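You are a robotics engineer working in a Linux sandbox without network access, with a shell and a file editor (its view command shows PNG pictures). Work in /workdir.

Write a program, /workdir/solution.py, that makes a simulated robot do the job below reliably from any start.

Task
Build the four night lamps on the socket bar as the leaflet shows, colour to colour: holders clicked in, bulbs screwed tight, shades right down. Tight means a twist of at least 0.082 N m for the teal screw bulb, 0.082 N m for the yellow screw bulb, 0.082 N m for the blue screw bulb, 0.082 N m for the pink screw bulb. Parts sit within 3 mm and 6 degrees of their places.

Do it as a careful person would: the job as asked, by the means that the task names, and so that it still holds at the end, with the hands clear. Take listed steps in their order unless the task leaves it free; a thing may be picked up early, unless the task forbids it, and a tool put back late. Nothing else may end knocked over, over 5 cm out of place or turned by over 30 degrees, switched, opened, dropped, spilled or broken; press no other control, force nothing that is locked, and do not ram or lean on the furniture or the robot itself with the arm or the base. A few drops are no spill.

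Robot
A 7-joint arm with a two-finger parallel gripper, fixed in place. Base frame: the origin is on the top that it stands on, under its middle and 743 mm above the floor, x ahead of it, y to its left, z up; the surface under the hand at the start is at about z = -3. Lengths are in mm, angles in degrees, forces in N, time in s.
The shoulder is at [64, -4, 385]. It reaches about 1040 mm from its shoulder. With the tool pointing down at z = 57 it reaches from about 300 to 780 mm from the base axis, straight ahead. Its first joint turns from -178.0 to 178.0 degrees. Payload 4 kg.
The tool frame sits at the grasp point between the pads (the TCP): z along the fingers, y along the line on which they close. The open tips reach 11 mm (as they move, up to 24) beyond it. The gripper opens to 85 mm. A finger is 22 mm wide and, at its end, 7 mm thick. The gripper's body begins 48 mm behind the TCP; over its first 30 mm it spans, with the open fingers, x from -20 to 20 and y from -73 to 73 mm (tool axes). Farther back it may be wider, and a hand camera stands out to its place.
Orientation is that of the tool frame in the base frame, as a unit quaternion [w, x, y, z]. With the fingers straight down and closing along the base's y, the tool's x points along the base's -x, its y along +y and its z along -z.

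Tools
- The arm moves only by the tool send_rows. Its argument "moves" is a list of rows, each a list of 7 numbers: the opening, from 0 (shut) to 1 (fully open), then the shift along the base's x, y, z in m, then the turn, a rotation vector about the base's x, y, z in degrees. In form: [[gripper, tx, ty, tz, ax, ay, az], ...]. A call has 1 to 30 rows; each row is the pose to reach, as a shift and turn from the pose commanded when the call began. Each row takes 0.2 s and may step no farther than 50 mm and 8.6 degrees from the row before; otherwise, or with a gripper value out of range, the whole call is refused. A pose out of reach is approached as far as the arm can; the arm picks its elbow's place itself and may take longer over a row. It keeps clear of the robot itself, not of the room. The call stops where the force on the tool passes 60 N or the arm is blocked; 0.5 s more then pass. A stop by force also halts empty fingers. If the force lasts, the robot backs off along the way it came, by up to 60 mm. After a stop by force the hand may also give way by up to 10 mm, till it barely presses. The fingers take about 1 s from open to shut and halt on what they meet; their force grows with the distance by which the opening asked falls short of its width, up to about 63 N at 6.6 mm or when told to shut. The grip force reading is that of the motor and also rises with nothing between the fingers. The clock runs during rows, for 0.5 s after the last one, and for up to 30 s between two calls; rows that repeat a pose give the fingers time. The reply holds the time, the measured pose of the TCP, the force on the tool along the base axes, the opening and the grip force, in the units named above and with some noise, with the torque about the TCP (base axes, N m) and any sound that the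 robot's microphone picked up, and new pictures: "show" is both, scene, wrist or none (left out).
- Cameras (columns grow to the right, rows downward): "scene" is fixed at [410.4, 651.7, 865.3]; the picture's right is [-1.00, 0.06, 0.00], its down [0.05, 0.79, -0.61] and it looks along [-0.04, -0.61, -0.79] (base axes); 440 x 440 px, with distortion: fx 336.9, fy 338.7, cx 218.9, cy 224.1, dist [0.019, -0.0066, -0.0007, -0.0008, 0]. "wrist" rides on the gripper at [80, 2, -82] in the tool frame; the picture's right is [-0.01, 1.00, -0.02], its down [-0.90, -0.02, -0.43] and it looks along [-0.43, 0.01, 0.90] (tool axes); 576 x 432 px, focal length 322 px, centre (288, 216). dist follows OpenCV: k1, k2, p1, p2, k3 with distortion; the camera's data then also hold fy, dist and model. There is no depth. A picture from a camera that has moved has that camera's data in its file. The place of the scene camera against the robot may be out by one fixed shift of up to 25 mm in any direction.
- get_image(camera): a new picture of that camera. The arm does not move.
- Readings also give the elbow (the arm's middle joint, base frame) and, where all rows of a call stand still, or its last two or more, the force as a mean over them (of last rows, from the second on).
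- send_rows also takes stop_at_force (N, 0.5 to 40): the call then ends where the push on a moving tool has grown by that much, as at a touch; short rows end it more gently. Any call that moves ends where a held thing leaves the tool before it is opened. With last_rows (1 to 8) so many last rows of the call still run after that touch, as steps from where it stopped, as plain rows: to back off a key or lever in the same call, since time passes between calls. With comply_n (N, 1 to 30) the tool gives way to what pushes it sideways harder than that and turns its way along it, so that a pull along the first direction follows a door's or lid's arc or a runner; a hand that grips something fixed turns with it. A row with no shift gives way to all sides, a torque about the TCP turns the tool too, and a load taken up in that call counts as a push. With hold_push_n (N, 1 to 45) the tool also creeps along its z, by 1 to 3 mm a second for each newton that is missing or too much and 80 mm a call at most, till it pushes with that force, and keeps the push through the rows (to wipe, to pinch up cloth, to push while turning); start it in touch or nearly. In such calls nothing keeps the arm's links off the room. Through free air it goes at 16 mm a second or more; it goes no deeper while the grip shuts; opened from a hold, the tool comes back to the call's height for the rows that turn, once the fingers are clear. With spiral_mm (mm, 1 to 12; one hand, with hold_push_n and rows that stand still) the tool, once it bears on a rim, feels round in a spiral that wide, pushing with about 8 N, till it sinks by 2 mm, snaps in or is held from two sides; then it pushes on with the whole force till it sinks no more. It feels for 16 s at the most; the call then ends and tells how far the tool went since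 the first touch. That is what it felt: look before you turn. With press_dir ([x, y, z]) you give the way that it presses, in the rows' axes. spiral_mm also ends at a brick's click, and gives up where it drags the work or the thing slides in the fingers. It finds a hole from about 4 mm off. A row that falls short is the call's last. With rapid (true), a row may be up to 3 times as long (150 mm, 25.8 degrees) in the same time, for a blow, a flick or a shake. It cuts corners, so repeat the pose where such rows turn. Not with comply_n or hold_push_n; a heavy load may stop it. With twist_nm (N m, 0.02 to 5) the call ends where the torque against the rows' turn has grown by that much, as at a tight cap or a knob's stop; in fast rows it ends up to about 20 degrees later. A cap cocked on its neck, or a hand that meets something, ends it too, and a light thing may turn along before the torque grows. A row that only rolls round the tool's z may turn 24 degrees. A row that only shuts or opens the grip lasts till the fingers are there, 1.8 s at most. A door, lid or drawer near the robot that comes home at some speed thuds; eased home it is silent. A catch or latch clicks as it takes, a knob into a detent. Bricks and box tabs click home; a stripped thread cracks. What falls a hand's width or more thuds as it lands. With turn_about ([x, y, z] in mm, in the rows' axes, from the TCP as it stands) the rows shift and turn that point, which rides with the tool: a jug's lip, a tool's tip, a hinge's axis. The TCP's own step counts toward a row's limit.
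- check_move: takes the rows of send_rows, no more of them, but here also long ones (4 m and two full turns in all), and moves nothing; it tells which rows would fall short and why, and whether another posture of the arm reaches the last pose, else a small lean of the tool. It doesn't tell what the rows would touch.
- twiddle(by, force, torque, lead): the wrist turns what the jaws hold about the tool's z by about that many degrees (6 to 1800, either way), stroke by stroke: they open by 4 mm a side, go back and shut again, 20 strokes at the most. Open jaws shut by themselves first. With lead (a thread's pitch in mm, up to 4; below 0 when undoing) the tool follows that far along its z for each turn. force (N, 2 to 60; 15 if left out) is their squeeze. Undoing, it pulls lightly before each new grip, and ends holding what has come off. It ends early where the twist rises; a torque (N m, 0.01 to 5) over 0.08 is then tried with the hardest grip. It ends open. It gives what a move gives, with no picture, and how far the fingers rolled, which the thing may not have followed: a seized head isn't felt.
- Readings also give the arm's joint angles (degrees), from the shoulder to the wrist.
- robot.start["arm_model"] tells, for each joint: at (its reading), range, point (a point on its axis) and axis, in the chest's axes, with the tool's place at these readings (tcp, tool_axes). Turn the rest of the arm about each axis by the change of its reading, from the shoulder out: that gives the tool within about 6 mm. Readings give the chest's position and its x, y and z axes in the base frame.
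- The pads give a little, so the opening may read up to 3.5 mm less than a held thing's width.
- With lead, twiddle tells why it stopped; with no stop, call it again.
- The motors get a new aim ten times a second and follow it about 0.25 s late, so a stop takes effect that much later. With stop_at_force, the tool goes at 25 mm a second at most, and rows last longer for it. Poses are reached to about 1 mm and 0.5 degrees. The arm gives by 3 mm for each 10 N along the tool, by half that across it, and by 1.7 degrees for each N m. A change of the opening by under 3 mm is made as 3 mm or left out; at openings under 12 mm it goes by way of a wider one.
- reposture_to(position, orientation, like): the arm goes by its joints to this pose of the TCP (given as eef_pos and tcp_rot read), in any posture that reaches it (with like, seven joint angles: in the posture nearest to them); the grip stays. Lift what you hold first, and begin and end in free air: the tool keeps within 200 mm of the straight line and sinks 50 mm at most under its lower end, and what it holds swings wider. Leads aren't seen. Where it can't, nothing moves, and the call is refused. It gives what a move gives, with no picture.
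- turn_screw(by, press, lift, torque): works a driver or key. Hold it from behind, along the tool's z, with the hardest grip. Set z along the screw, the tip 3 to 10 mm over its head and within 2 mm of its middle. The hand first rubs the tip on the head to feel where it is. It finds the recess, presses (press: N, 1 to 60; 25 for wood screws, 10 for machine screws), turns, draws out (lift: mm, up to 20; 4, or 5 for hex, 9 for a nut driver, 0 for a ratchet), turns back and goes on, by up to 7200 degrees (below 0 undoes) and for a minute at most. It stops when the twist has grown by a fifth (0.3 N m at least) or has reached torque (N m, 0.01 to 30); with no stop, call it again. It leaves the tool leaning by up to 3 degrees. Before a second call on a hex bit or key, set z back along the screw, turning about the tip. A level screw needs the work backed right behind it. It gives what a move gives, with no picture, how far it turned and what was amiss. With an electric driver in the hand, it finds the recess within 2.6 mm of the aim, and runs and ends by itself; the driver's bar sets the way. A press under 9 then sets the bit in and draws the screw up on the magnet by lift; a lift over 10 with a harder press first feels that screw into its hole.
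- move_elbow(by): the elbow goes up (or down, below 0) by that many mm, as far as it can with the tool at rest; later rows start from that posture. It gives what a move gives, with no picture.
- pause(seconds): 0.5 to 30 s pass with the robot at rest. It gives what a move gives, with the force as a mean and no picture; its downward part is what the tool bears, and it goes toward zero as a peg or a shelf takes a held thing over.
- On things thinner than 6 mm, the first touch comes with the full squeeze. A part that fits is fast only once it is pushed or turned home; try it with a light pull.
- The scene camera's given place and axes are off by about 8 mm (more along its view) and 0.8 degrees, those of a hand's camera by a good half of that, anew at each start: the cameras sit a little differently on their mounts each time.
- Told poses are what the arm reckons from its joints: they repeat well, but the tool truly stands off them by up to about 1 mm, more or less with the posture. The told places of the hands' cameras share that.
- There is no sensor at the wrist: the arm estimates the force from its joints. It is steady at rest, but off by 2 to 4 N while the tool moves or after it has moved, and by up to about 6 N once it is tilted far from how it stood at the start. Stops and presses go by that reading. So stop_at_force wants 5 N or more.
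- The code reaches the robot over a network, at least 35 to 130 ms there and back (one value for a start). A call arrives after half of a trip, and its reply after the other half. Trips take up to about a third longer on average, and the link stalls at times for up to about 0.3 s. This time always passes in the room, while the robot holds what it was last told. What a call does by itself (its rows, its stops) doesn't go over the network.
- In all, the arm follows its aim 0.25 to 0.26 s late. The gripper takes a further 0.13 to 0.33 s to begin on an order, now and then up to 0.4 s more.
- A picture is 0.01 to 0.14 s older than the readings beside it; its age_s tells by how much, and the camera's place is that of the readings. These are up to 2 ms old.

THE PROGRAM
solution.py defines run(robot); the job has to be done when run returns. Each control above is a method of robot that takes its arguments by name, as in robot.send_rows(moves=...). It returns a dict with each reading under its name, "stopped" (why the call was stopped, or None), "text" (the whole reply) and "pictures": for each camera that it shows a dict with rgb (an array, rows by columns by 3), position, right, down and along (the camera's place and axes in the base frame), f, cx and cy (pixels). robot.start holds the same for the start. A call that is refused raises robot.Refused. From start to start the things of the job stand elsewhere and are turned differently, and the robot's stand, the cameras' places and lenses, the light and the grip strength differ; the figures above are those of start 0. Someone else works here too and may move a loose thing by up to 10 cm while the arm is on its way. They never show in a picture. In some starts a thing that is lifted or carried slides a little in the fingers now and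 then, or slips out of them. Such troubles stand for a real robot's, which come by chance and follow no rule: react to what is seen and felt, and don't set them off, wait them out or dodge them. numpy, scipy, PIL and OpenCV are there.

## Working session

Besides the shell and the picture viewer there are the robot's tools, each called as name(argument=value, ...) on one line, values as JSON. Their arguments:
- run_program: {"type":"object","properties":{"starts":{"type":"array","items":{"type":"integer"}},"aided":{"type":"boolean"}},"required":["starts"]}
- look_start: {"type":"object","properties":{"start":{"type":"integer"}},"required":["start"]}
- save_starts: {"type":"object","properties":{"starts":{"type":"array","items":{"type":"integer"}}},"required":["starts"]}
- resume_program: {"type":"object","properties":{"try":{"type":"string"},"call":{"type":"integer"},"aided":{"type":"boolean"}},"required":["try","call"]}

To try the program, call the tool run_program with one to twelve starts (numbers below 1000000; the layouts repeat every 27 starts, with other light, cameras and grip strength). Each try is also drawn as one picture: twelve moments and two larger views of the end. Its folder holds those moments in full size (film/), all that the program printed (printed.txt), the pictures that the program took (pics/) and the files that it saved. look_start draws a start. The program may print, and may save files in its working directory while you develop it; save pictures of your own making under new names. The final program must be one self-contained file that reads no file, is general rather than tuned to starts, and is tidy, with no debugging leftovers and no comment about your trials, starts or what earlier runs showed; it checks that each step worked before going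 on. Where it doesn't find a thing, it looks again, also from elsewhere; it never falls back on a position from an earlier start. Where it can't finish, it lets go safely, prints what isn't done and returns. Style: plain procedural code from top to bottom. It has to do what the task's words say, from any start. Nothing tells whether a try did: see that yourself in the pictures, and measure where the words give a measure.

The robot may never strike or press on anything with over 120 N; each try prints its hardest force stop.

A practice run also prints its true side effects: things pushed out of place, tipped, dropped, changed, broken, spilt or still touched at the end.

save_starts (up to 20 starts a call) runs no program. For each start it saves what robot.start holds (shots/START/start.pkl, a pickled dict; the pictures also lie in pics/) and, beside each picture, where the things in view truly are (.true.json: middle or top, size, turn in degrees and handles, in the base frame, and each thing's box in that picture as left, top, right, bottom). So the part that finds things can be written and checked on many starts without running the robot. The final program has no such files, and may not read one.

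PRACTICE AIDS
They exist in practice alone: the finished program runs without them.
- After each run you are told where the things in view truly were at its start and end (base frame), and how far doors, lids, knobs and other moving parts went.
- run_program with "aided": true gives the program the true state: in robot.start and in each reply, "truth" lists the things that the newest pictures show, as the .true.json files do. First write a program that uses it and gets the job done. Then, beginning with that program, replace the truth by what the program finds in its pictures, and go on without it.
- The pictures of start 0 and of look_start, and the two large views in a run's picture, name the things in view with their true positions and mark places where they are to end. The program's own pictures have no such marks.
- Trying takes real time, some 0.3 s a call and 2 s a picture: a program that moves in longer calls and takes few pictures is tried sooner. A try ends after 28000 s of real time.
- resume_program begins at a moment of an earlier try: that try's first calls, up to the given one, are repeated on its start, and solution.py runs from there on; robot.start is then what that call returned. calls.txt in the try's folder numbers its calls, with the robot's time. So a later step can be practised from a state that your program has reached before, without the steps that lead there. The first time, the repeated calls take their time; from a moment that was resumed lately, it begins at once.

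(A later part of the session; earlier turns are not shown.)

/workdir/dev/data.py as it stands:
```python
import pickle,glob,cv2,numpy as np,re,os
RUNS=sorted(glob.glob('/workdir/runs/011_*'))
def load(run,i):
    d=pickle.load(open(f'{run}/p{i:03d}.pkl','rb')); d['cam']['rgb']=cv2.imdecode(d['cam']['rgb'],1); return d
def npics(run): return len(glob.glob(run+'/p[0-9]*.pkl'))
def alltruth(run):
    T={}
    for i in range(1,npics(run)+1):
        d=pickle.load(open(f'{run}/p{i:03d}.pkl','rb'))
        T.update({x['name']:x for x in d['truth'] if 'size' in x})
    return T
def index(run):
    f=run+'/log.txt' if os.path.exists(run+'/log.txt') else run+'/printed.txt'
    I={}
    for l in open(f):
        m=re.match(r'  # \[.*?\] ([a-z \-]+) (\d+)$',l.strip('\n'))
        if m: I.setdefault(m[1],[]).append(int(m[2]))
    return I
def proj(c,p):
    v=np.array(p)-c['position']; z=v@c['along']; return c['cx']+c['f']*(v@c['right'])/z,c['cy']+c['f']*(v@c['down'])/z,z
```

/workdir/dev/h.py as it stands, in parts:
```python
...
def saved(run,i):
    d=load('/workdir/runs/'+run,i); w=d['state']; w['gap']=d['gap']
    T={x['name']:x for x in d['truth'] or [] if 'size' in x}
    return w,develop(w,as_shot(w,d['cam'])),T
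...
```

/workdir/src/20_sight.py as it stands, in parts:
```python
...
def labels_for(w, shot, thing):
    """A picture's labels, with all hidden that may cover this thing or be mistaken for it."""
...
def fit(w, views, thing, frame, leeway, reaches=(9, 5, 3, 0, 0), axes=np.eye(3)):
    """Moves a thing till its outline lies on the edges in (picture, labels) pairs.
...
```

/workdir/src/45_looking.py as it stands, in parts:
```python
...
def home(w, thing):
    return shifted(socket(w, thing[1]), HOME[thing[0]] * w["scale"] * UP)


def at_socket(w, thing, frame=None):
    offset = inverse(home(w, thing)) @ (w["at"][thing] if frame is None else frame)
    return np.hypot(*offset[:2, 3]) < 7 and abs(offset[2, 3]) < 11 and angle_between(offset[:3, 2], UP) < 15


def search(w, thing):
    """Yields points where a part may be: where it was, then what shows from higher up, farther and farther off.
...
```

```bash
cd /workdir && cat src/15_things.py && cat dev/h.py dev/replay.py dev/ed.py
```

```text
# ---------------------------------------------------------------- the things, at their usual size
# A thing is named by (kind, label). A part's frame lies in the middle of its coloured body, with z up as it
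# is built in and a holder's x through its pins. The bar's frame lies on its top, the rack's on the table.

def lathe(*profile):
    return np.array([radius * heading(a) + height * UP for radius, height in profile for a in range(0, 360, 10)])


def cuboid(low, high):
    return np.array(list(itertools.product(*zip(low, high))), float)


def name(thing):
    return "%s %s" % (COLOURS[thing[1]], thing[0])


def wall(side):
    """One side of a shade: a stack of sticks with round ends."""
    post = lathe((5.1, -26.7), (5.1, 31))[::3]
    return np.vstack([post + (27.2, 22.9, 0), post + (-27.2, 22.9, 0)]) @ turn(UP * side)


SOCKETS = (-144.0, -48.0, 48.0, 144.0)
RING, RING_HOLE = lathe((30, 0)), lathe((21, 0))
BAR_HEIGHT, PIN_OFFSET, PITCH = 32.0, 8.0, 2.9
THREAD = lathe((6.8, -18), (6.8, -33.5), (3, -37.7))

# What the things take up, as boxes or the cylinders that fill them.
BOXES = {
    "holder": (((-14.4, -14.4, -17.6), (14.4, 14.4, 18)), ((-19.4, -19.4, -6.4), (19.4, 19.4, -2.5)),
               ((-10, -10, -35), (10, 10, -17.6))),
    "bulb": (((-13, -13, -15), (13, 13, 18.4)), ((-7, -7, -37.7), (7, 7, -15))),
    "shade": (((-32, -32, -32), (32, 32, 32)),),
    "bar": (((-195, -40, -BAR_HEIGHT), (195, 40, 0)),),
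    "rack": (((-80, -125, 0), (80, 125, 9)), ((17, -118, 9), (67, 118, 27)), ((-62, -118, 9), (-22, 118, 25))),
}

# What shows in a thing's colour, as convex pieces.
SHAPES = {
    "holder": [lathe((13.5, -17.6), (14.4, -16.7), (14.4, -6.4)), lathe((14.4, -2.5), (14.4, 16.4), (13.1, 18)),
               lathe((18.9, -6.4), (19.4, -5.9), (19.4, -3), (18.9, -2.5))],
    "bulb": [lathe((7.4, -18.5), (13, -10), (12.4, 7), (11.7, 11.5), (9.6, 14.9), (5.9, 17.3), (0, 18.1))],
    "shade": [cuboid((-26, -26, -26.7), (26, 26, 31))] + [wall(side) for side in (0, 90, 180, 270)],
    "bar": [cuboid(*BOXES["bar"][0]) * (1, 1, 0)],
    "rack": [cuboid(*box) for box in BOXES["rack"]],
}

# A carried part as balls (x, y, z, radius).
BALLS = {
    "holder": np.array([(0, 0, 6, 18), (0, 0, -5, 20), (0, 0, -26, 12)], float),
    "bulb": np.array([(0, 0, 6, 14), (0, 0, -9, 14), (0, 0, -30, 9)], float),
    "shade": np.array([(*corner, 21) for corner in cuboid((-17, -17, -17), (17, 17, 17))]),
}

# The ways a part may rest, each with a leeway and how likely it is, and the width of its blob in a picture.
LYING = [turn(UP * a) @ turn((0, 90, 0)) for a in range(0, 360, 45)]
RESTS = {
    "holder": [(np.eye(3), UPRIGHT, 1.1), (np.eye(3), LOOSE, 1), (FINGERS_DOWN, LOOSE, 0.9)]
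    + [(rest, LOOSE, 1) for rest in LYING],
    "bulb": [(np.eye(3), UPRIGHT, 1.2), (np.eye(3), LOOSE, 1)] + [(rest, LOOSE, 1) for rest in LYING],
    "shade": [(turn(UP * a), LOOSE, 1) for a in (0, 30, 60)] + [(rest, LOOSE, 0.88) for rest in LYING[:4]],
}
BLOB_SIZES = {"holder": (20, 52), "bulb": (14, 48), "shade": (40, 115)}

# The share of its outline that has to agree with close pictures; a bulb mirrors what is round it.
CONVINCING = {"holder": 0.52, "bulb": 0.42, "shade": 0.45}

# For each part: its width in the fingers, its two ends along z, and in how many turns it fits its place.
WIDTH = {"holder": 28.8, "bulb": 26.0, "shade": 56.0}
ENDS = {"holder": (-35.0, 18.0), "bulb": (-37.7, 18.4), "shade": (-32.0, 32.0)}
SYMMETRY = {"holder": 2, "bulb": 36, "shade": 4}

# Its height over the table in the rack, and over the bar when it is home.
IN_RACK = {"holder": 44.7, "bulb": 46.7}
HOME = {"holder": 17.8, "bulb": 56.6, "shade": 47.3}

# How far above its home it is clear of the lamp, has found its way in, and is lowered to at first.
CLEAR = {"holder": 17.5, "bulb": 17.0, "shade": 60.0}
INSIDE = {"holder": 10.0, "bulb": 11.5, "shade": 8.0}
SET_DOWN = {"holder": 3.0, "bulb": 5.0, "shade": 2.5}

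# By how much the fingers are told to close on it, and by how much they open to let it go.
SQUEEZE = {"holder": 8.0, "bulb": 6.0, "shade": 6.0}
RELEASE = {"holder": 14.0, "bulb": 12.0, "shade": 14.0}


import sys,glob,time; sys.path.insert(0,'/workdir/dev')
from data import *
np.set_printoptions(suppress=True,precision=2,linewidth=200)
def LOG(w,*a):
    if VERB: print('   #',*[np.round(x,2) if isinstance(x,(np.ndarray,float)) else x for x in a])
VERB=False
for _f in sorted(glob.glob('/workdir/src/[0-9]*.py')): exec(compile(open(_f).read(),_f,'exec'))
NAME={'holder':'plug-in holder','bulb':'screw bulb','shade':'mini shade'}
def tname(t): return {'bar':'socket bar','rack':'bulb board'}.get(t[0]) or COLOURS[t[1]]+' '+NAME[t[0]]
def world(run):
    D=[load(run,i) for i in range(1,npics(run)+1)]
    w=dict(gap=85.,held=None,at={},scale=1.0,order=[0,1,2,3])
    w['told mount']=inverse(D[0]['tool'])@camera_pose(D[0]['cam']); w['mount']=w['told mount']
    S=[as_shot(w,d['cam']) for d in D]
    px=np.concatenate([s['raw'][::3,::3].reshape(-1,3) for s in S[:11]]).astype(float); px=px[px.max(1)<250]; m=px.min(1); w['white']=np.median(px[m>np.percentile(m,92)],0)
    return w,[None]+[develop(w,s) for s in S],alltruth(run),index(run)
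PAL=np.uint8([(0,200,200),(255,230,0),(0,0,255),(255,0,160),(140,80,30),(255,255,255),(60,130,80),(60,60,60),(0,0,0)])
def overlay(w,shot,thing,frame,size=None,z=3):
    pts,n,ins=contours(w,shot,thing,frame); px,d=project(w,shot,pts)
    off,found,vis=seek_edges(shot,labels_for(w,shot,thing),px,n,ins,3)
    c=project(w,shot,frame[:3,3])[0] if size else shot['middle']
    W,H=(size,size) if size else (576,432)
    M=np.float32([[z,0,z*(W/2-c[0])],[0,z,z*(H/2-c[1])]])
    I=cv2.warpAffine(np.uint8(255*(shot['raw']/255.)**0.75),M,(int(W*z),int(H*z)),flags=cv2.INTER_CUBIC)
    for p,f,v in zip(px,found,vis):
        q=M@np.append(p,1); cv2.circle(I,(int(np.clip(q[0]+.5,-99,9999)),int(np.clip(q[1]+.5,-99,9999))),1,(0,255,0) if f else (255,0,0) if v else (255,255,255),-1)
    return I
def sheet(ims,cols,out='/workdir/view/m1.png'):
    h=max(i.shape[0] for i in ims); ww=max(i.shape[1] for i in ims)
    M=np.zeros((h*((len(ims)+cols-1)//cols),ww*cols,3),np.uint8)
    for k,i in enumerate(ims): M[h*(k//cols):h*(k//cols)+i.shape[0],ww*(k%cols):ww*(k%cols)+i.shape[1]]=i
    cv2.imwrite(out,M[...,::-1])
def calibrated(run):
    w,S,T,I=world(run); B=T['socket bar']
    f=pose((*B['centre'][:2],B['foot_top_z'][1]),turn(UP*B['yaw']))
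    for V in (S[1:12],S[1:12]+[S[i] for i in I['bar']],S[1:12]+[S[i] for i in I['bar']]):
        f,a=fit(w,[(x,x["labels"]) for x in V],BAR,f,CALIBRATING,(14,8,4,0,0))
    w['at'][BAR]=f; w['table']=f[2,3]-32*w['scale']
    for s in S[1:]: develop(w,s)
    map_table(w,S[1:12]); w['at'][RACK]=find_rack(w,S[1:12])
    return w,S,T,I
OFF={'holder':8.5,'bulb':9.7,'shade':0}
def truthfit(w,S,T,I,t):
    x=T[tname(t)]; V=[(S[i],labels_for(w,S[i],t)) for i in I.get(tname(t),[])]
    if not V: return None,0,V
    k=I[tname(t)]; V+=[(S[i],labels_for(w,S[i],t)) for i in range(12,len(S)) if i not in k and 30<project(w,S[i],np.array(x['centre']))[0][0]<540 and 30<project(w,S[i],np.array(x['centre']))[0][1]<330 and project(w,S[i],np.array(x['centre']))[1]<260]
    Rs=[turn(UP*x['yaw'])] if x['tilt']<30 else [turn(UP*a)@turn((0,x['tilt'],0)) for a in range(0,360,30)]
    best=max((fit(w,V[:2],t,pose(x['centre']+R[:,2]*OFF[t[0]]*w['scale'],R),[10,10,10,20,20,20]) for R in Rs),key=lambda r:r[1])
    return *fit(w,V,t,best[0],LOOSE,(3,0,0,0)),V
def ERR(*a): pass
def saved(run,i):
    d=load('/workdir/runs/'+run,i); w=d['state']; w['gap']=d['gap']
    T={x['name']:x for x in d['truth'] or [] if 'size' in x}
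    return w,develop(w,as_shot(w,d['cam'])),T
def revive(run,i):
    w,s,T=saved(run,i)
    if 'Fake' not in globals(): exec(open('/workdir/dev/fake.py').read(),globals())
    w['robot']=Fake(w); w['robot'].start=pickle.load(open('/workdir/shots/5/start.pkl','rb'))
    sh=[develop(w,as_shot(dict(w,gap=85),load('/workdir/runs/'+run,k)['cam'])) for k in range(1,12)]; map_table(w,sh)
    return w,s,T
def surveyed(run,blur=0):
    D=[load(run,i) for i in range(1,12)]
    w=dict(gap=85.,held=None,at={},scale=1.0,order=[0,1,2,3],table=0.)
    w['told mount']=inverse(D[0]['tool'])@camera_pose(D[0]['cam']); w['mount']=w['told mount']
    if blur:
        for d in D: d['cam']['rgb']=cv2.GaussianBlur(d['cam']['rgb'],(0,0),blur)
    shots=[as_shot(w,d['cam']) for d in D]
    pixels = np.vstack([shot["raw"][::3, ::3].reshape(-1, 3) for shot in shots])
    pixels = pixels[pixels.max(axis=1) < 250]
    w["white"] = np.median(pixels[pixels.min(axis=1) >= np.percentile(pixels.min(axis=1), 92)], axis=0)
    for s in shots: develop(w,s)
    T={x['name']:x for d in D for x in d['truth'] or [] if 'size' in x}
    return w,shots,T
def crop(w,s,img,point,size=110,z=2.5,near=False):
    c=project(w,s,np.asarray(point,float))[0]; M=np.float32([[z,0,z*(size/2-c[0])],[0,z,z*(size/2-c[1])]])
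    return cv2.warpAffine(img,M,(int(size*z),int(size*z)),flags=cv2.INTER_NEAREST if near else cv2.INTER_CUBIC)
def inhand_list(pat):
    out=[]
    for f in sorted(glob.glob('/workdir/runs/%s/log.txt'%pat)):
        L=open(f).read().split('\n')
        for i,l in enumerate(L):
            if '] in hand' in l:
                ih=re.search(r'IH \[(.*?)\] t(\d+)/(\d+)',L[i-1]); kind=re.search(r"\('(\w+)', (\d)",L[i+1])
                if ih: out.append((f.split('/')[-2],int(re.search(r'\|p(\d+)',l)[1]),(kind[1],int(kind[2])),np.array(ih[1].split(),float),int(ih[3])))
    return out
exec(open('/workdir/dev/h.py').read())
import json
def replayed(run):
    F=sorted(glob.glob('/workdir/runs/%s/pics/*_wrist.json'%run),key=lambda f:int(f.split('/')[-1].split('_')[0]))
    D=[]
    for f in F:
        d=json.load(open(f)); d['rgb']=cv2.imread(f[:-4]+'png')[...,::-1].copy(); D.append(d)
    d0=load('/workdir/runs/022_start68',1)
    w=dict(gap=85.,held=None,at={},scale=1.0,table=0.,fixtures=stand())
    w['told mount']=inverse(d0['tool'])@camera_pose(d0['cam']); w['mount']=w['told mount']
    S=[as_shot(w,d) for d in D[1:]]; shots=S[:11]
    pixels = np.vstack([shot["raw"][::3, ::3].reshape(-1, 3) for shot in shots])
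    pixels = pixels[pixels.max(axis=1) < 250]
    w["white"] = np.median(pixels[pixels.min(axis=1) >= np.percentile(pixels.min(axis=1), 92)], axis=0)
    views = [(shot, develop(w, shot)["labels"]) for shot in S]
    bar, w["scale"], w["order"] = find_bar(w, shots)
    w["at"][BAR] = bar = fit(w, views[:11], BAR, bar, CALIBRATING, (14, 8, 4, 0, 0))[0]
    w["at"][BAR], agreement = fit(w, views[:16], BAR, bar, CALIBRATING, (12, 10, 8, 6, 4, 0, 0))
    print('calib',agreement,w['scale'],w['white'])
    take_stock(w, shots)
    return w,S,[int(f.split('/')[-1].split('_')[0]) for f in F[1:]]
import re,glob
def rep(old,new,count=1):
    hits=[f for f in sorted(glob.glob('/workdir/src/*.py')) if old in open(f).read()]
    assert len(hits)==1,(len(hits),old[:70]); s=open(hits[0]).read(); assert count==0 or s.count(old)==count,(s.count(old),old[:70])
    open(hits[0],'w').write(s.replace(old,new))
def fn(name,new):
    for f in sorted(glob.glob('/workdir/src/*.py')):
        s=open(f).read(); m=re.search(r'^def %s\(.*?\n\n\n'%name,s+'\n\n\n',re.S|re.M)
        if m:
            new=new.strip('\n'); open(f,'w').write((s[:m.start()]+(new+'\n\n\n' if new else '')+s[m.end():]).rstrip('\n')+'\n\n\n'); return
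    raise KeyError(name)
```

```bash
cd /workdir && cat src/20_sight.py src/25_finding.py
```

```text
# ---------------------------------------------------------------- pictures

def camera_pose(data):
    return pose(data["position"], Rotation.from_matrix(np.array([data["right"], data["down"], data["along"]]).T).as_matrix())


def as_shot(w, data):
    return {"raw": data["rgb"], "tool": camera_pose(data) @ inverse(w["told mount"]), "gap": w["gap"],
            "focal": data["f"], "middle": np.array([data["cx"] - 0.5, data["cy"] - 0.5])}


def camera(w, shot):
    return shot["tool"] @ w["mount"]


def project(w, shot, points):
    """Where points show in a picture, and how deep they lie."""
    eye = camera(w, shot)
    local = (points - eye[:3, 3]) @ eye[:3, :3]
    depth = np.maximum(local[..., 2:], 5.0)
    return shot["middle"] + shot["focal"] * local[..., :2] / depth, depth[..., 0]


def rays(w, shot, pixels):
    flat = (pixels - shot["middle"]) / shot["focal"]
    return unit(np.concatenate([flat, np.ones_like(flat[..., :1])], axis=-1) @ camera(w, shot)[:3, :3].T)


def sample(image, pixels, beyond=0):
    """An image's values at pixels: interpolated for colours, the nearest for labels."""
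    grid = np.clip(pixels, -99, 9999).astype(np.float32).reshape(-1, pixels.shape[-2], 2)
    mode = cv2.INTER_LINEAR if image.dtype == np.float32 else cv2.INTER_NEAREST
    values = cv2.remap(image, grid, None, mode, borderValue=beyond)
    return values.reshape(pixels.shape[:-1] + image.shape[2:])


def paint(w, shot, image, pieces, value, margin):
    """Fills the outlines of convex pieces, grown by a margin in pixels."""
    for piece in pieces:
        pixels, depth = project(w, shot, piece)
        if depth.min() > 5:
            hull = cv2.convexHull(np.round(pixels).astype(np.int32))
            cv2.fillConvexPoly(image, hull, value)
            cv2.polylines(image, [hull], True, value, 2 * margin + 1)


def finger_pieces(gap):
    half, tip = gap / 2, fingertip(gap)
    pad = cuboid((-11, half, tip - 38), (11, half + 7.5, tip))
    rib = cuboid((-8, half + 7, tip - 48), (8, half + 15, tip - 6))
    knuckle = np.vstack([cuboid((-19, half + 2, tip - 52), (19, half + 32, tip - 38)),
                         cuboid((-19, 8, -85), (19, 66, -75))])
    return [piece * (1, side, 1) for piece in (pad, rib, knuckle) for side in (-1, 1)]


def develop(w, shot):
    """Balances a picture's colours and gives each pixel a label; thin marks on white are stronger than they look."""
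    shot["rgb"] = (shot["raw"] / w["white"]).astype(np.float32)
    hue, strength, light = cv2.split(cv2.cvtColor(cv2.GaussianBlur(shot["rgb"], (0, 0), 0.8), cv2.COLOR_RGB2HSV))
    white = ((strength < 0.09) & (light > 0.55)).astype(np.uint8)
    thin_marks = cv2.morphologyEx(white, cv2.MORPH_BLACKHAT, np.ones((15, 15), np.uint8))
    strength = np.minimum(strength * (1 + 0.8 * thin_marks), 1)
    labels = np.where(white, WHITE, OTHER).astype(np.uint8)
    for label, low, high, weakest, strongest, darkest in HUES:
        labels[((hue - low) % 360 < high - low) & (strength > weakest) & (strength <= strongest)
               & (light > darkest) & (strength * light > 0.022)] = label
    paint(w, shot, labels, [place(shot["tool"], piece) for piece in finger_pieces(shot["gap"])], HIDDEN, 3)
    shot["labels"] = labels
    return shot


# ---------------------------------------------------------------- fitting outlines to pictures

def socket(w, colour, bar=None):
    return (w["at"][BAR] if bar is None else bar) @ pose((SOCKETS[w["order"].index(colour)] * w["scale"], 0, 0))


def solid(w, thing, frame):
    return [place(frame, piece * w["scale"]) for piece in SHAPES[thing[0]]]


def labels_for(w, shot, thing):
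    """A picture's labels, with all hidden that may cover this thing or be mistaken for it."""
    labels = shot["labels"].copy()
    if thing not in (BAR, w["held"]):
        labels[(labels < len(COLOURS)) & (labels != thing[1])] = HIDDEN
    for other, frame in w["at"].items():
        if other != thing and other[0] in KINDS and (other[1] == thing[1] or thing == BAR):
            paint(w, shot, labels, solid(w, other, shot["tool"] @ w["in_hand"] if other == w["held"] else frame), HIDDEN, 2)
    if thing[0] in KINDS:
        ring = np.zeros_like(labels)
        paint(w, shot, ring, [place(socket(w, thing[1]), RING * w["scale"])], 1, 1)
        paint(w, shot, ring, [place(socket(w, thing[1]), RING_HOLE * w["scale"] * 0.95)], 0, 0)
        labels[ring > 0] = HIDDEN
    return labels


def outline(w, shot, pieces, covers=()):
    """Points on the joint outline of convex pieces, and its outward normals, where no cover lies beside it."""
    points, normals, sides = [], [], []
    for piece in [*pieces, *covers]:
        pixels = project(w, shot, piece)[0]
        hull = cv2.convexHull(pixels.astype(np.float32), returnPoints=False)[:, 0]
        steps = pixels[np.roll(hull, -1)] - pixels[hull]
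        marks = np.concatenate([[0], np.cumsum(np.hypot(*steps.T))])
        count = int(np.clip(marks[-1] / 4, 16, 70))
        where = np.interp((np.arange(count) + 0.5) / count * marks[-1], marks, np.arange(len(marks)))
        index = np.minimum(where.astype(int), len(hull) - 1)
        outward = unit(steps[:, ::-1] * (1, -1))
        points.append(piece[hull][index] + (where - index)[:, None] * (piece[np.roll(hull, -1)] - piece[hull])[index])
        normals.append(outward[index])
        sides.append((outward, np.sum(outward * pixels[hull], axis=1)))
    points, normals = np.vstack(points[:len(pieces)]), np.vstack(normals[:len(pieces)])
    beside = project(w, shot, points)[0] + 1.5 * normals
    free = np.all([(beside @ outward.T - reach).max(axis=1) > 0 for outward, reach in sides], axis=0)
    return points[free], normals[free]


def contours(w, shot, thing, frame):
    """A thing's outline as points, normals and the label that lies inside."""
    covers = [place(frame, THREAD * w["scale"])] if thing[0] == "bulb" else []
    lines = [(*outline(w, shot, solid(w, thing, frame), covers), thing[1])]
    if thing == BAR:
        for colour in w["order"]:
            for circle, side in ((RING, 1), (RING_HOLE, -1)):
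                points, normals = outline(w, shot, [place(socket(w, colour, frame), circle * w["scale"])])
                lines.append((points, side * normals, colour))
    return (np.vstack([points for points, _, _ in lines]), np.vstack([normals for _, normals, _ in lines]),
            np.concatenate([np.full(len(points), label) for points, _, label in lines]))


def seek_edges(shot, labels, pixels, normals, inside, reach):
    """Searches along normals for the label's end: how far out it is, if it was found, if it could be seen."""
    window = max(3, reach // 2)
    steps = np.arange(-reach - window, reach + window) + 0.5
    seen = sample(labels, pixels[:, None] + steps[:, None] * normals[:, None], HIDDEN)
    own = seen == inside[:, None]
    offsets, rows = np.arange(-reach, reach + 1), np.arange(len(pixels))
    contrast = sliding_window_view(own, 2 * window, axis=1) @ np.repeat([1.0, -1.0], window) / window
    best = np.argmax(contrast - 0.2 * np.abs(offsets) / reach, axis=1)
    near = sliding_window_view(seen == HIDDEN, 6, axis=1).any(axis=2)[:, window - 3:]
    visible = ~near[:, reach]
    found = visible & (contrast[rows, best] > 0.6) & ~near[rows, best]
    fine = offsets[best][:, None] + np.arange(-3, 3.1, 0.5)
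    colours = sample(shot["rgb"], pixels[:, None] + fine[..., None] * normals[:, None])
    change = np.sum((colours[:, 2:] - colours[:, :-2]) ** 2, axis=2) ** 1.5 + 1e-12
    return np.sum(change * fine[:, 1:-1], axis=1) / change.sum(axis=1), found, visible


def fit(w, views, thing, frame, leeway, reaches=(9, 5, 3, 0, 0), axes=np.eye(3)):
    """Moves a thing till its outline lies on the edges in (picture, labels) pairs.

    The leeway tells how far each value may be off: shift and turn along the axes and, if given, the size
    of all things and the shift and turn of the camera on the hand. Each round looks for edges as far as its
    reach. Returns the pose and the share of the outline that agrees.
    """
    leeway = np.pad(np.asarray(leeway, float), (0, 13 - len(leeway)))
    screens = blocks(w, RACK, w["at"][RACK])[1:] if thing[0] in KINDS else []
    moved, agreement = np.zeros(13), 0.0
    for reach in reaches:
        slopes, misses, spans, expected = [], [], [], 8
        for shot, labels in views:
            span = int(np.clip(reach * shot["focal"] / project(w, shot, frame[:3, 3])[1], 3, 40))
            points, normals, inside = contours(w, shot, thing, frame)
            pixels, depth = project(w, shot, points)
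            offsets, found, visible = seek_edges(shot, labels, pixels, normals, inside, span)
            eye, arm = camera(w, shot), points - frame[:3, 3]
            visible &= ~screened(points, eye[:3, 3], screens)
            found &= visible
            local = np.column_stack([normals * shot["focal"], -np.sum(normals * (pixels - shot["middle"]), axis=1)])
            slope = local / depth[:, None] @ eye[:3, :3].T
            slopes.append(np.column_stack([
                slope @ axes, np.radians(np.cross(arm, slope)) @ axes, np.sum(slope * arm, axis=1),
                -slope @ eye[:3, :3], np.radians(np.cross(slope, points - eye[:3, 3])) @ eye[:3, :3]])[found])
            misses.append(offsets[found])
            spans += [span] * found.sum()
            expected += 0.95 * visible.sum() + 0.05 * len(visible)
        slopes, misses = np.vstack(slopes) * leeway, np.concatenate(misses)
        step = np.zeros(13)
        for strictness in (1, 1.5, 2, 2.5):
            weighted = slopes.T * 0.5 / (1 + (strictness * (misses - slopes @ step) / spans) ** 2) ** 2
            step = np.linalg.solve(weighted @ slopes + np.eye(13), weighted @ misses - moved)
        agreement = np.sum(np.exp(-((misses - slopes @ step) / 1.5) ** 2)) / expected
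        moved += step
        change = step * leeway
        frame = shifted(turned_about(frame, frame[:3, 3], axes @ change[3:6]), axes @ change[:3])
        w["scale"] *= 1 + change[6]
        w["mount"] = w["mount"] @ pose(change[7:10], turn(change[10:]))
    return frame, agreement


def edge_strength(w, shot, thing, frame, shifts):
    """For each of some shifts of a held part, how strong a picture's edges are along its whole outline."""
    thread = [place(frame, THREAD * w["scale"])] if thing[0] == "bulb" else []
    points, normals = outline(w, shot, solid(w, thing, frame) + thread)
    pixels = project(w, shot, points + shifts[..., None, :])[0]
    image = np.sqrt(cv2.GaussianBlur(shot["rgb"], (0, 0), 1.0))
    across, along = [np.linalg.norm(sample(image, pixels + way) - sample(image, pixels - way), axis=-1)
                     for way in (normals, normals[:, ::-1] * (1, -1))]
    return np.tanh(np.maximum(across - 1.5 * along, 0) / 0.06).mean(axis=-1)


# ---------------------------------------------------------------- finding things in pictures

def spots(w, views, colour):
    """Places where blobs of a colour lie, each with its size and the number of pictures that agree on it."""
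    sights = []
    for number, (shot, labels) in enumerate(views):
        _, _, stats, centres = cv2.connectedComponentsWithStats((labels == colour).astype(np.uint8))
        eye = camera(w, shot)
        for area, ray in zip(stats[1:, cv2.CC_STAT_AREA], rays(w, shot, centres[1:])):
            spread = np.sqrt(area * (ray @ eye[:3, 2]) ** 3) / shot["focal"]
            if ray[2] < -0.3 and spread * eye[2, 3] / -ray[2] > 14:
                sights.append((number, spread, *eye[:3, 3], *ray))
    sights = np.array(sights).reshape(-1, 8)
    spreads, eyes, ways = sights[:, 1], sights[:, 2:5], sights[:, 5:]
    heights = w["table"] + np.arange(0, 125, 4.0)
    ranges = (heights - eyes[:, 2:]) / ways[:, 2:]
    points, sizes = eyes[:, None] + ranges[..., None] * ways[:, None], ranges * spreads[:, None]
    offsets = points[:, :, None] - eyes
    misses = np.linalg.norm(np.cross(offsets, ways), axis=-1) / (6 + 0.1 * np.abs(sizes[..., None]))
    ratios = np.log(np.linalg.norm(offsets, axis=-1) * spreads / np.maximum(sizes[..., None], 1) + 1e-9) / 0.5
    votes = np.exp(-misses ** 2 - ratios ** 2) * (1 - np.abs(heights - w["table"] - 25) / 2000)[:, None]
    result, unused = [], np.ones(len(sights), bool)
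    while unused.any():
        support = votes @ unused * unused[:, None]
        best = np.unravel_index(np.argmax(support - ~unused[:, None]), support.shape)
        result.append((points[best], sizes[best], support[best]))
        unused &= votes[best] < 0.1
        unused[best[0]] = False
    return result


def clearest(w, views, point, count):
    """The pictures that show a point best: near, uncovered and from different sides."""
    around = point + np.array([20 * heading(a) for a in range(0, 360, 45)])
    sights = np.array([camera(w, shot)[:3, 3] - point for shot, _ in views])
    worth = np.array([np.mean(sample(shot["labels"], project(w, shot, around)[0], HIDDEN) != HIDDEN) ** 2
                      for shot, _ in views]) / np.linalg.norm(sights, axis=1)
    chosen = []
    while len(chosen) < count and worth.max() > 0:
        best = np.argmax(worth)
        chosen.append(views[best])
        worth *= np.clip(angle_between(sights, sights[best]) / 25, 0.05, 1)
        worth[best] = 0
    return chosen


def match(w, views, thing, point):
    """The pose of a part near a point, whichever way it rests, and its agreement."""
    views = clearest(w, views, point, 4)
    if not views:
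        return pose(point), 0.0
    trials = [(pose(point, rest), 0, leeway, odds) for rest, leeway, odds in RESTS[thing[0]]]
    for count, reaches in ((4, (10, 6, 3, 0)), (1, (5, 3, 0, 0))):
        trials = [(*fit(w, views, thing, frame, leeway, reaches), leeway, odds) for frame, _, leeway, odds in trials]
        worth = [agreement * odds * (1.4 if in_rack(w, thing, frame) or at_socket(w, thing, frame) else 1)
                 for frame, agreement, _, odds in trials]
        trials = [trials[i] for i in np.argsort(worth)[::-1][:count]]
    return trials[0][:2]


def in_rack(w, thing, frame):
    """Whether a part stands upright over the rack, as high as it does in its hole."""
    x, y, z = place(inverse(w["at"][RACK]), frame[:3, 3]) / w["scale"]
    return (thing[0] in IN_RACK and abs(x) < 70 and abs(y) < 120 and abs(z - IN_RACK[thing[0]]) < 4
            and angle_between(frame[:3, 2], UP) < 6)


def candidates(w, shots, thing):
    """Poses at which the pictures may show a part, each with its agreement, the likeliest first."""
    views = [(shot, labels_for(w, shot, thing)) for shot in shots]
    smallest, largest = BLOB_SIZES[thing[0]]
    found = []
    for point, size, support in spots(w, views, thing[1]):
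        if smallest < size < largest and len(found) < 4 and room_at(point, [w["leaflet"]]) > 4 and on_table(w, point) > 0:
            frame, agreement = match(w, views, thing, point)
            found.append((frame, agreement * min(1, 0.55 + 0.25 * support)))
    LOG(w, "candidates", thing, [(round(float(a), 2), f[:3, 3].round().tolist()) for f, a in found])  #DEV
    return sorted([entry for entry in found if entry[1] > 0.35], key=lambda entry: -entry[1])


def with_pins(w, shots, frame):
    """Rolls a lying holder's pose about its axis till its two pins lie between edges in the pictures."""
    rolls = np.arange(180)
    pins = np.array([[side * PIN_OFFSET * heading(roll) + z * UP for side in (-1, 1) for z in range(-32, -19)]
                     for roll in rolls])
    points, score = place(frame, pins * w["scale"]), np.zeros(len(rolls))
    for shot in shots:
        across = unit(np.cross(frame[:3, 2], points - camera(w, shot)[:3, 3]))
        stripes = [sample(shot["rgb"], project(w, shot, points + across * offset * w["scale"])[0])
                   for offset in (-2.6, -1.3, 1.3, 2.6)]
        steps = [np.linalg.norm(np.log((stripes[i] + 0.05) / (stripes[i + 1] + 0.05)) @ (np.eye(3) - 0.25), axis=-1)
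                 for i in (0, 2)]
        score += np.sqrt(np.sqrt(steps[0] * steps[1])).mean(axis=1)
    return frame @ pose(rotation=turn(UP * rolls[np.argmax(score)]))


def right_way_up(w, shots, thing, frame):
    """Of a shade's two ends only the top shows its colour: turns its pose over if the pictures say so."""
    turned_over, votes = frame @ pose(4.3 * w["scale"] * UP, FINGERS_DOWN), 0.0
    rim = np.vstack([np.linspace((23, -20, 31), (23, 20, 31), 6) @ turn(UP * side) for side in (0, 90, 180, 270)])
    for (sign, trial), shot in itertools.product(((1, frame), (-1, turned_over)), shots):
        points = place(trial, rim * w["scale"])
        facing = trial[:3, 2] @ unit(camera(w, shot)[:3, 3] - points.mean(axis=0))
        seen = sample(shot["labels"], project(w, shot, points)[0], HIDDEN)
        votes += sign * max(facing - 0.2, 0) * (np.mean(seen == thing[1]) - 0.6 * np.mean(seen != HIDDEN))
    return frame if votes >= 0 else turned_over


def find_bar(w, shots):
    """Finds the row of four evenly spaced colours: the bar's rough pose, its size and the order of its colours."""
    views = [(shot, shot["labels"]) for shot in shots]
    choices = [[point for point, size, support in spots(w, views, colour) if size > 18 and support > 1.3][:6]
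               for colour in range(len(COLOURS))]
    rows = []
    for points in map(np.array, itertools.product(*choices)):
        along = np.linalg.svd(points - points.mean(axis=0))[2][0]
        order = np.argsort(points @ along)
        stretch, middle = np.polyfit(SOCKETS, points[order], 1)
        if 0.8 < np.linalg.norm(stretch) < 1.2:
            error = np.abs(points[order] - middle - np.outer(SOCKETS, stretch))[:, :2].max()
            rows.append((error, order.tolist(), stretch, middle))
    if not rows or min(row[0] for row in rows) > 15:
        raise Setback("the socket bar is not in sight")
    _, order, stretch, middle = min(rows, key=lambda row: row[0])
    return pose(middle, turn(UP * bearing(stretch))), np.linalg.norm(stretch), order


def top_view(w, shots, label, height):
    """A map of a level plane: for each cell, how many pictures show the label there, and how many show it at all."""
    points = np.dstack([MAP_CELLS, np.full(MAP_CELLS.shape[:2], height)])
    seen = np.array([sample(shot["labels"], project(w, shot, points)[0], HIDDEN) for shot in shots])
    return np.sum(seen == label, axis=0), np.sum(seen != HIDDEN, axis=0)


def patches(mask, width):
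    """The outlines of a map's patches that are at least so many cells wide, the largest first."""
    mask = cv2.morphologyEx(mask.astype(np.uint8), cv2.MORPH_OPEN, np.ones((width, width), np.uint8))
    borders = sorted(cv2.findContours(mask, cv2.RETR_EXTERNAL, cv2.CHAIN_APPROX_NONE)[0], key=cv2.contourArea)
    return [MAP_CELLS[border[:, 0, 1], border[:, 0, 0]] for border in borders[::-1]]


def map_table(w, shots):
    """Notes where the table ends and, for each cell, how much bare table lies around it."""
    bare, seen = top_view(w, shots, TABLE, w["table"])
    bare = cv2.medianBlur((bare > 0.4 * seen).astype(np.uint8), 3)
    areas = [patch for patch in patches(bare, 7) if cv2.contourArea(patch) > 150 ** 2]
    if not areas:
        raise Setback("the table is not in sight")
    w["table edge"] = cv2.boxPoints(cv2.minAreaRect(np.vstack(areas)))
    w["bare"] = cv2.distanceTransform(bare, cv2.DIST_L2, 5) * MAP_STEP


def on_table(w, point):
    return cv2.pointPolygonTest(w["table edge"], (float(point[0]), float(point[1])), True)


def walls(w):
    """A wall may stand at the table's edges behind the leaflet and behind the rack."""
    result, corners = [], np.pad(w["table edge"], ((0, 0), (0, 1)))
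    for middle in (corners + np.roll(corners, 1, axis=0)) / 2:
        outward = unit(middle - corners.mean(axis=0))
        if max(outward @ unit(-w["leaflet"][0][:3, 2] * (1, 1, 0)), outward @ unit((w["at"][RACK] - w["at"][BAR])[:3, 3])) > 0.7:
            result.append(block(pose(middle, turn(UP * bearing(outward))), (5, -2000, -100), (500, 2000, 2000)))
    return result


def find_rack(w, shots):
    """Fits the board with the two rails to each patch of wood and keeps the best."""
    views = [(shot, shot["labels"]) for shot in shots]
    wood, seen = top_view(w, shots, WOOD, w["table"] + 15)
    trials = []
    for patch in patches(wood > 0.3 * seen, 3)[:5]:
        middle, sides, angle = cv2.minAreaRect(patch)
        if 110 < min(sides) and max(sides) < 330 and on_table(w, middle) > 0:
            for yaw in angle + 90 * (sides[0] > sides[1]) + np.array([0, 180]):
                start = pose((*middle, w["table"]), turn(UP * yaw))
                trials.append(fit(w, clearest(w, views, start[:3, 3], 5), RACK, start, FLAT, (20, 12, 6, 0, 0)))
    LOG(w, "rack", [(round(float(a), 2), f[:3, 3].round().tolist()) for f, a in trials])  #DEV
    frame, agreement = max(trials, key=lambda trial: trial[1], default=(None, 0))
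    if agreement < 0.4:
        raise Setback("the bulb board is not in sight")
    return frame


def print_points(w, shots):
    """Points in space of the fine detail that pairs of pictures share."""
    sift, matcher = cv2.SIFT_create(700), cv2.BFMatcher()
    features = [sift.detectAndCompute(cv2.cvtColor(shot["raw"], cv2.COLOR_RGB2GRAY),
                                      (shot["labels"] != HIDDEN).astype(np.uint8)) for shot in shots]
    points = [np.zeros((0, 3))]
    for (a, (keys_a, marks_a)), (b, (keys_b, marks_b)) in itertools.combinations(zip(shots, features), 2):
        base = camera(w, b)[:3, 3] - camera(w, a)[:3, 3]
        if min(len(keys_a), len(keys_b)) < 2 or not 70 < np.linalg.norm(base) < 400:
            continue
        pairs = [first for first, second in matcher.knnMatch(marks_a, marks_b, 2) if first.distance < 0.8 * second.distance]
        from_a = rays(w, a, np.array([keys_a[pair.queryIdx].pt for pair in pairs]).reshape(-1, 2))
        from_b = rays(w, b, np.array([keys_b[pair.trainIdx].pt for pair in pairs]).reshape(-1, 2))
        across = np.cross(from_a, from_b)
        ranges = np.sum(np.cross(base, from_b) * across, axis=1) / (np.sum(across ** 2, axis=1) + 1e-9)
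        meet = (np.abs(unit(across) @ base) < 2.5) & (ranges > 100) & (ranges < 900)
        points.append(camera(w, a)[:3, 3] + ranges[meet, None] * from_a[meet])
    return np.vstack(points)


def find_leaflet(w, shots):
    """The leaflet on its easel as an obstacle: the steep plane that holds the most print, as far as it is paper."""
    points = print_points(w, shots)
    points = points[points[:, 2] > w["table"] + 15]
    if len(points) < 30:
        raise Setback("the leaflet is not in sight")
    a, b, c = points[np.random.default_rng(0).integers(len(points), size=(3, 1500))]
    normals = unit(np.cross(b - a, c - a))
    near = np.abs(points @ normals.T - np.sum(normals * a, axis=1)) < 4
    points = points[near[:, np.argmax(near.sum(axis=0) * (np.abs(np.abs(normals[:, 2]) - 0.5) < 0.3))]]
    middle = points.mean(axis=0)
    normal = np.linalg.svd(points - middle, full_matrices=False)[2][2]
    normal *= np.sign(normal[2])
    across = unit(np.cross(UP, normal))
    upward = np.cross(normal, across)
    frame = pose(middle - upward * (middle[2] - w["table"]) / upward[2], np.column_stack([across, upward, normal]))
    marks = np.arange(-360, 360, 4.0)
    foot = place(frame, [[(mark, up, 0) for mark in marks] for up in range(8, 130, 6)])
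    seen = np.vstack([sample(shot["labels"], project(w, shot, foot)[0], HIDDEN) for shot in shots])
    paper = np.sum(seen == WHITE, axis=0) / np.maximum(np.sum(seen != HIDDEN, axis=0), 1)
    balance = np.cumsum(paper - 0.45 * np.median(paper[np.abs(marks) < 60]))
    left, right = marks[np.argmin(balance[marks < 0])], marks[marks >= 0][np.argmax(balance[marks >= 0])]
    LOG(w, "leaflet", len(points), frame[:3, 3], left, right)  #DEV
    return block(frame, (left - 4, -120, -0.4 * (right - left)), (right + 6, 0.76 * (right - left), 2))
```

```bash
cd /workdir && cat > /tmp/fa.py <<'E'
exec(open('/workdir/dev/h.py').read())
import re
pres,absn=[],[]
for f in sorted(glob.glob('/workdir/runs/03[35]_*/log.txt')):
    run=f.split('/')[-2]
    for l in open(f):
        m=re.search(r"\|p(\d+)\] seated \('holder', (\d)\) ([\d.]+)",l)
        if not m: continue
        p=int(m[1]); pres.append(float(m[3]))
        w,s2,T=saved(run,p); _,s1,_=saved(run,p-1)
        for c in range(4):
            t=('holder',c)
            if t in w['at'] and not at_socket(w,t) and abs(w['order'].index(c)-w['order'].index(int(m[2])))==1:
                fr,a=fit(w,[(s,labels_for(w,s,t)) for s in (s1,s2)],t,home(w,t),(1,1,5,.3,.3,0))
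                absn.append(a)
print(np.sort(pres)); print(np.sort(absn))
E
python3 /tmp/fa.py
```

```text
[0.47 0.54 0.58 0.58 0.59 0.59 0.6  0.6  0.61 0.62 0.62 0.63 0.63 0.63 0.64 0.64 0.66 0.67 0.67 0.67 0.67 0.68 0.68 0.69 0.69 0.69 0.71 0.71 0.73 0.73 0.73 0.74 0.74 0.75 0.75 0.76 0.76 0.77 0.77
 0.77 0.77 0.77 0.77 0.78 0.78 0.78 0.79 0.79 0.79 0.79 0.79 0.8  0.8  0.81 0.81 0.81 0.81 0.81 0.81 0.82 0.82 0.83 0.84 0.84]
[0.   0.   0.   0.   0.   0.   0.   0.   0.   0.   0.   0.   0.   0.   0.   0.   0.   0.   0.   0.   0.   0.   0.   0.   0.   0.   0.   0.   0.   0.   0.   0.   0.   0.   0.   0.   0.   0.   0.
 0.   0.   0.   0.   0.   0.   0.   0.1  0.19]
```

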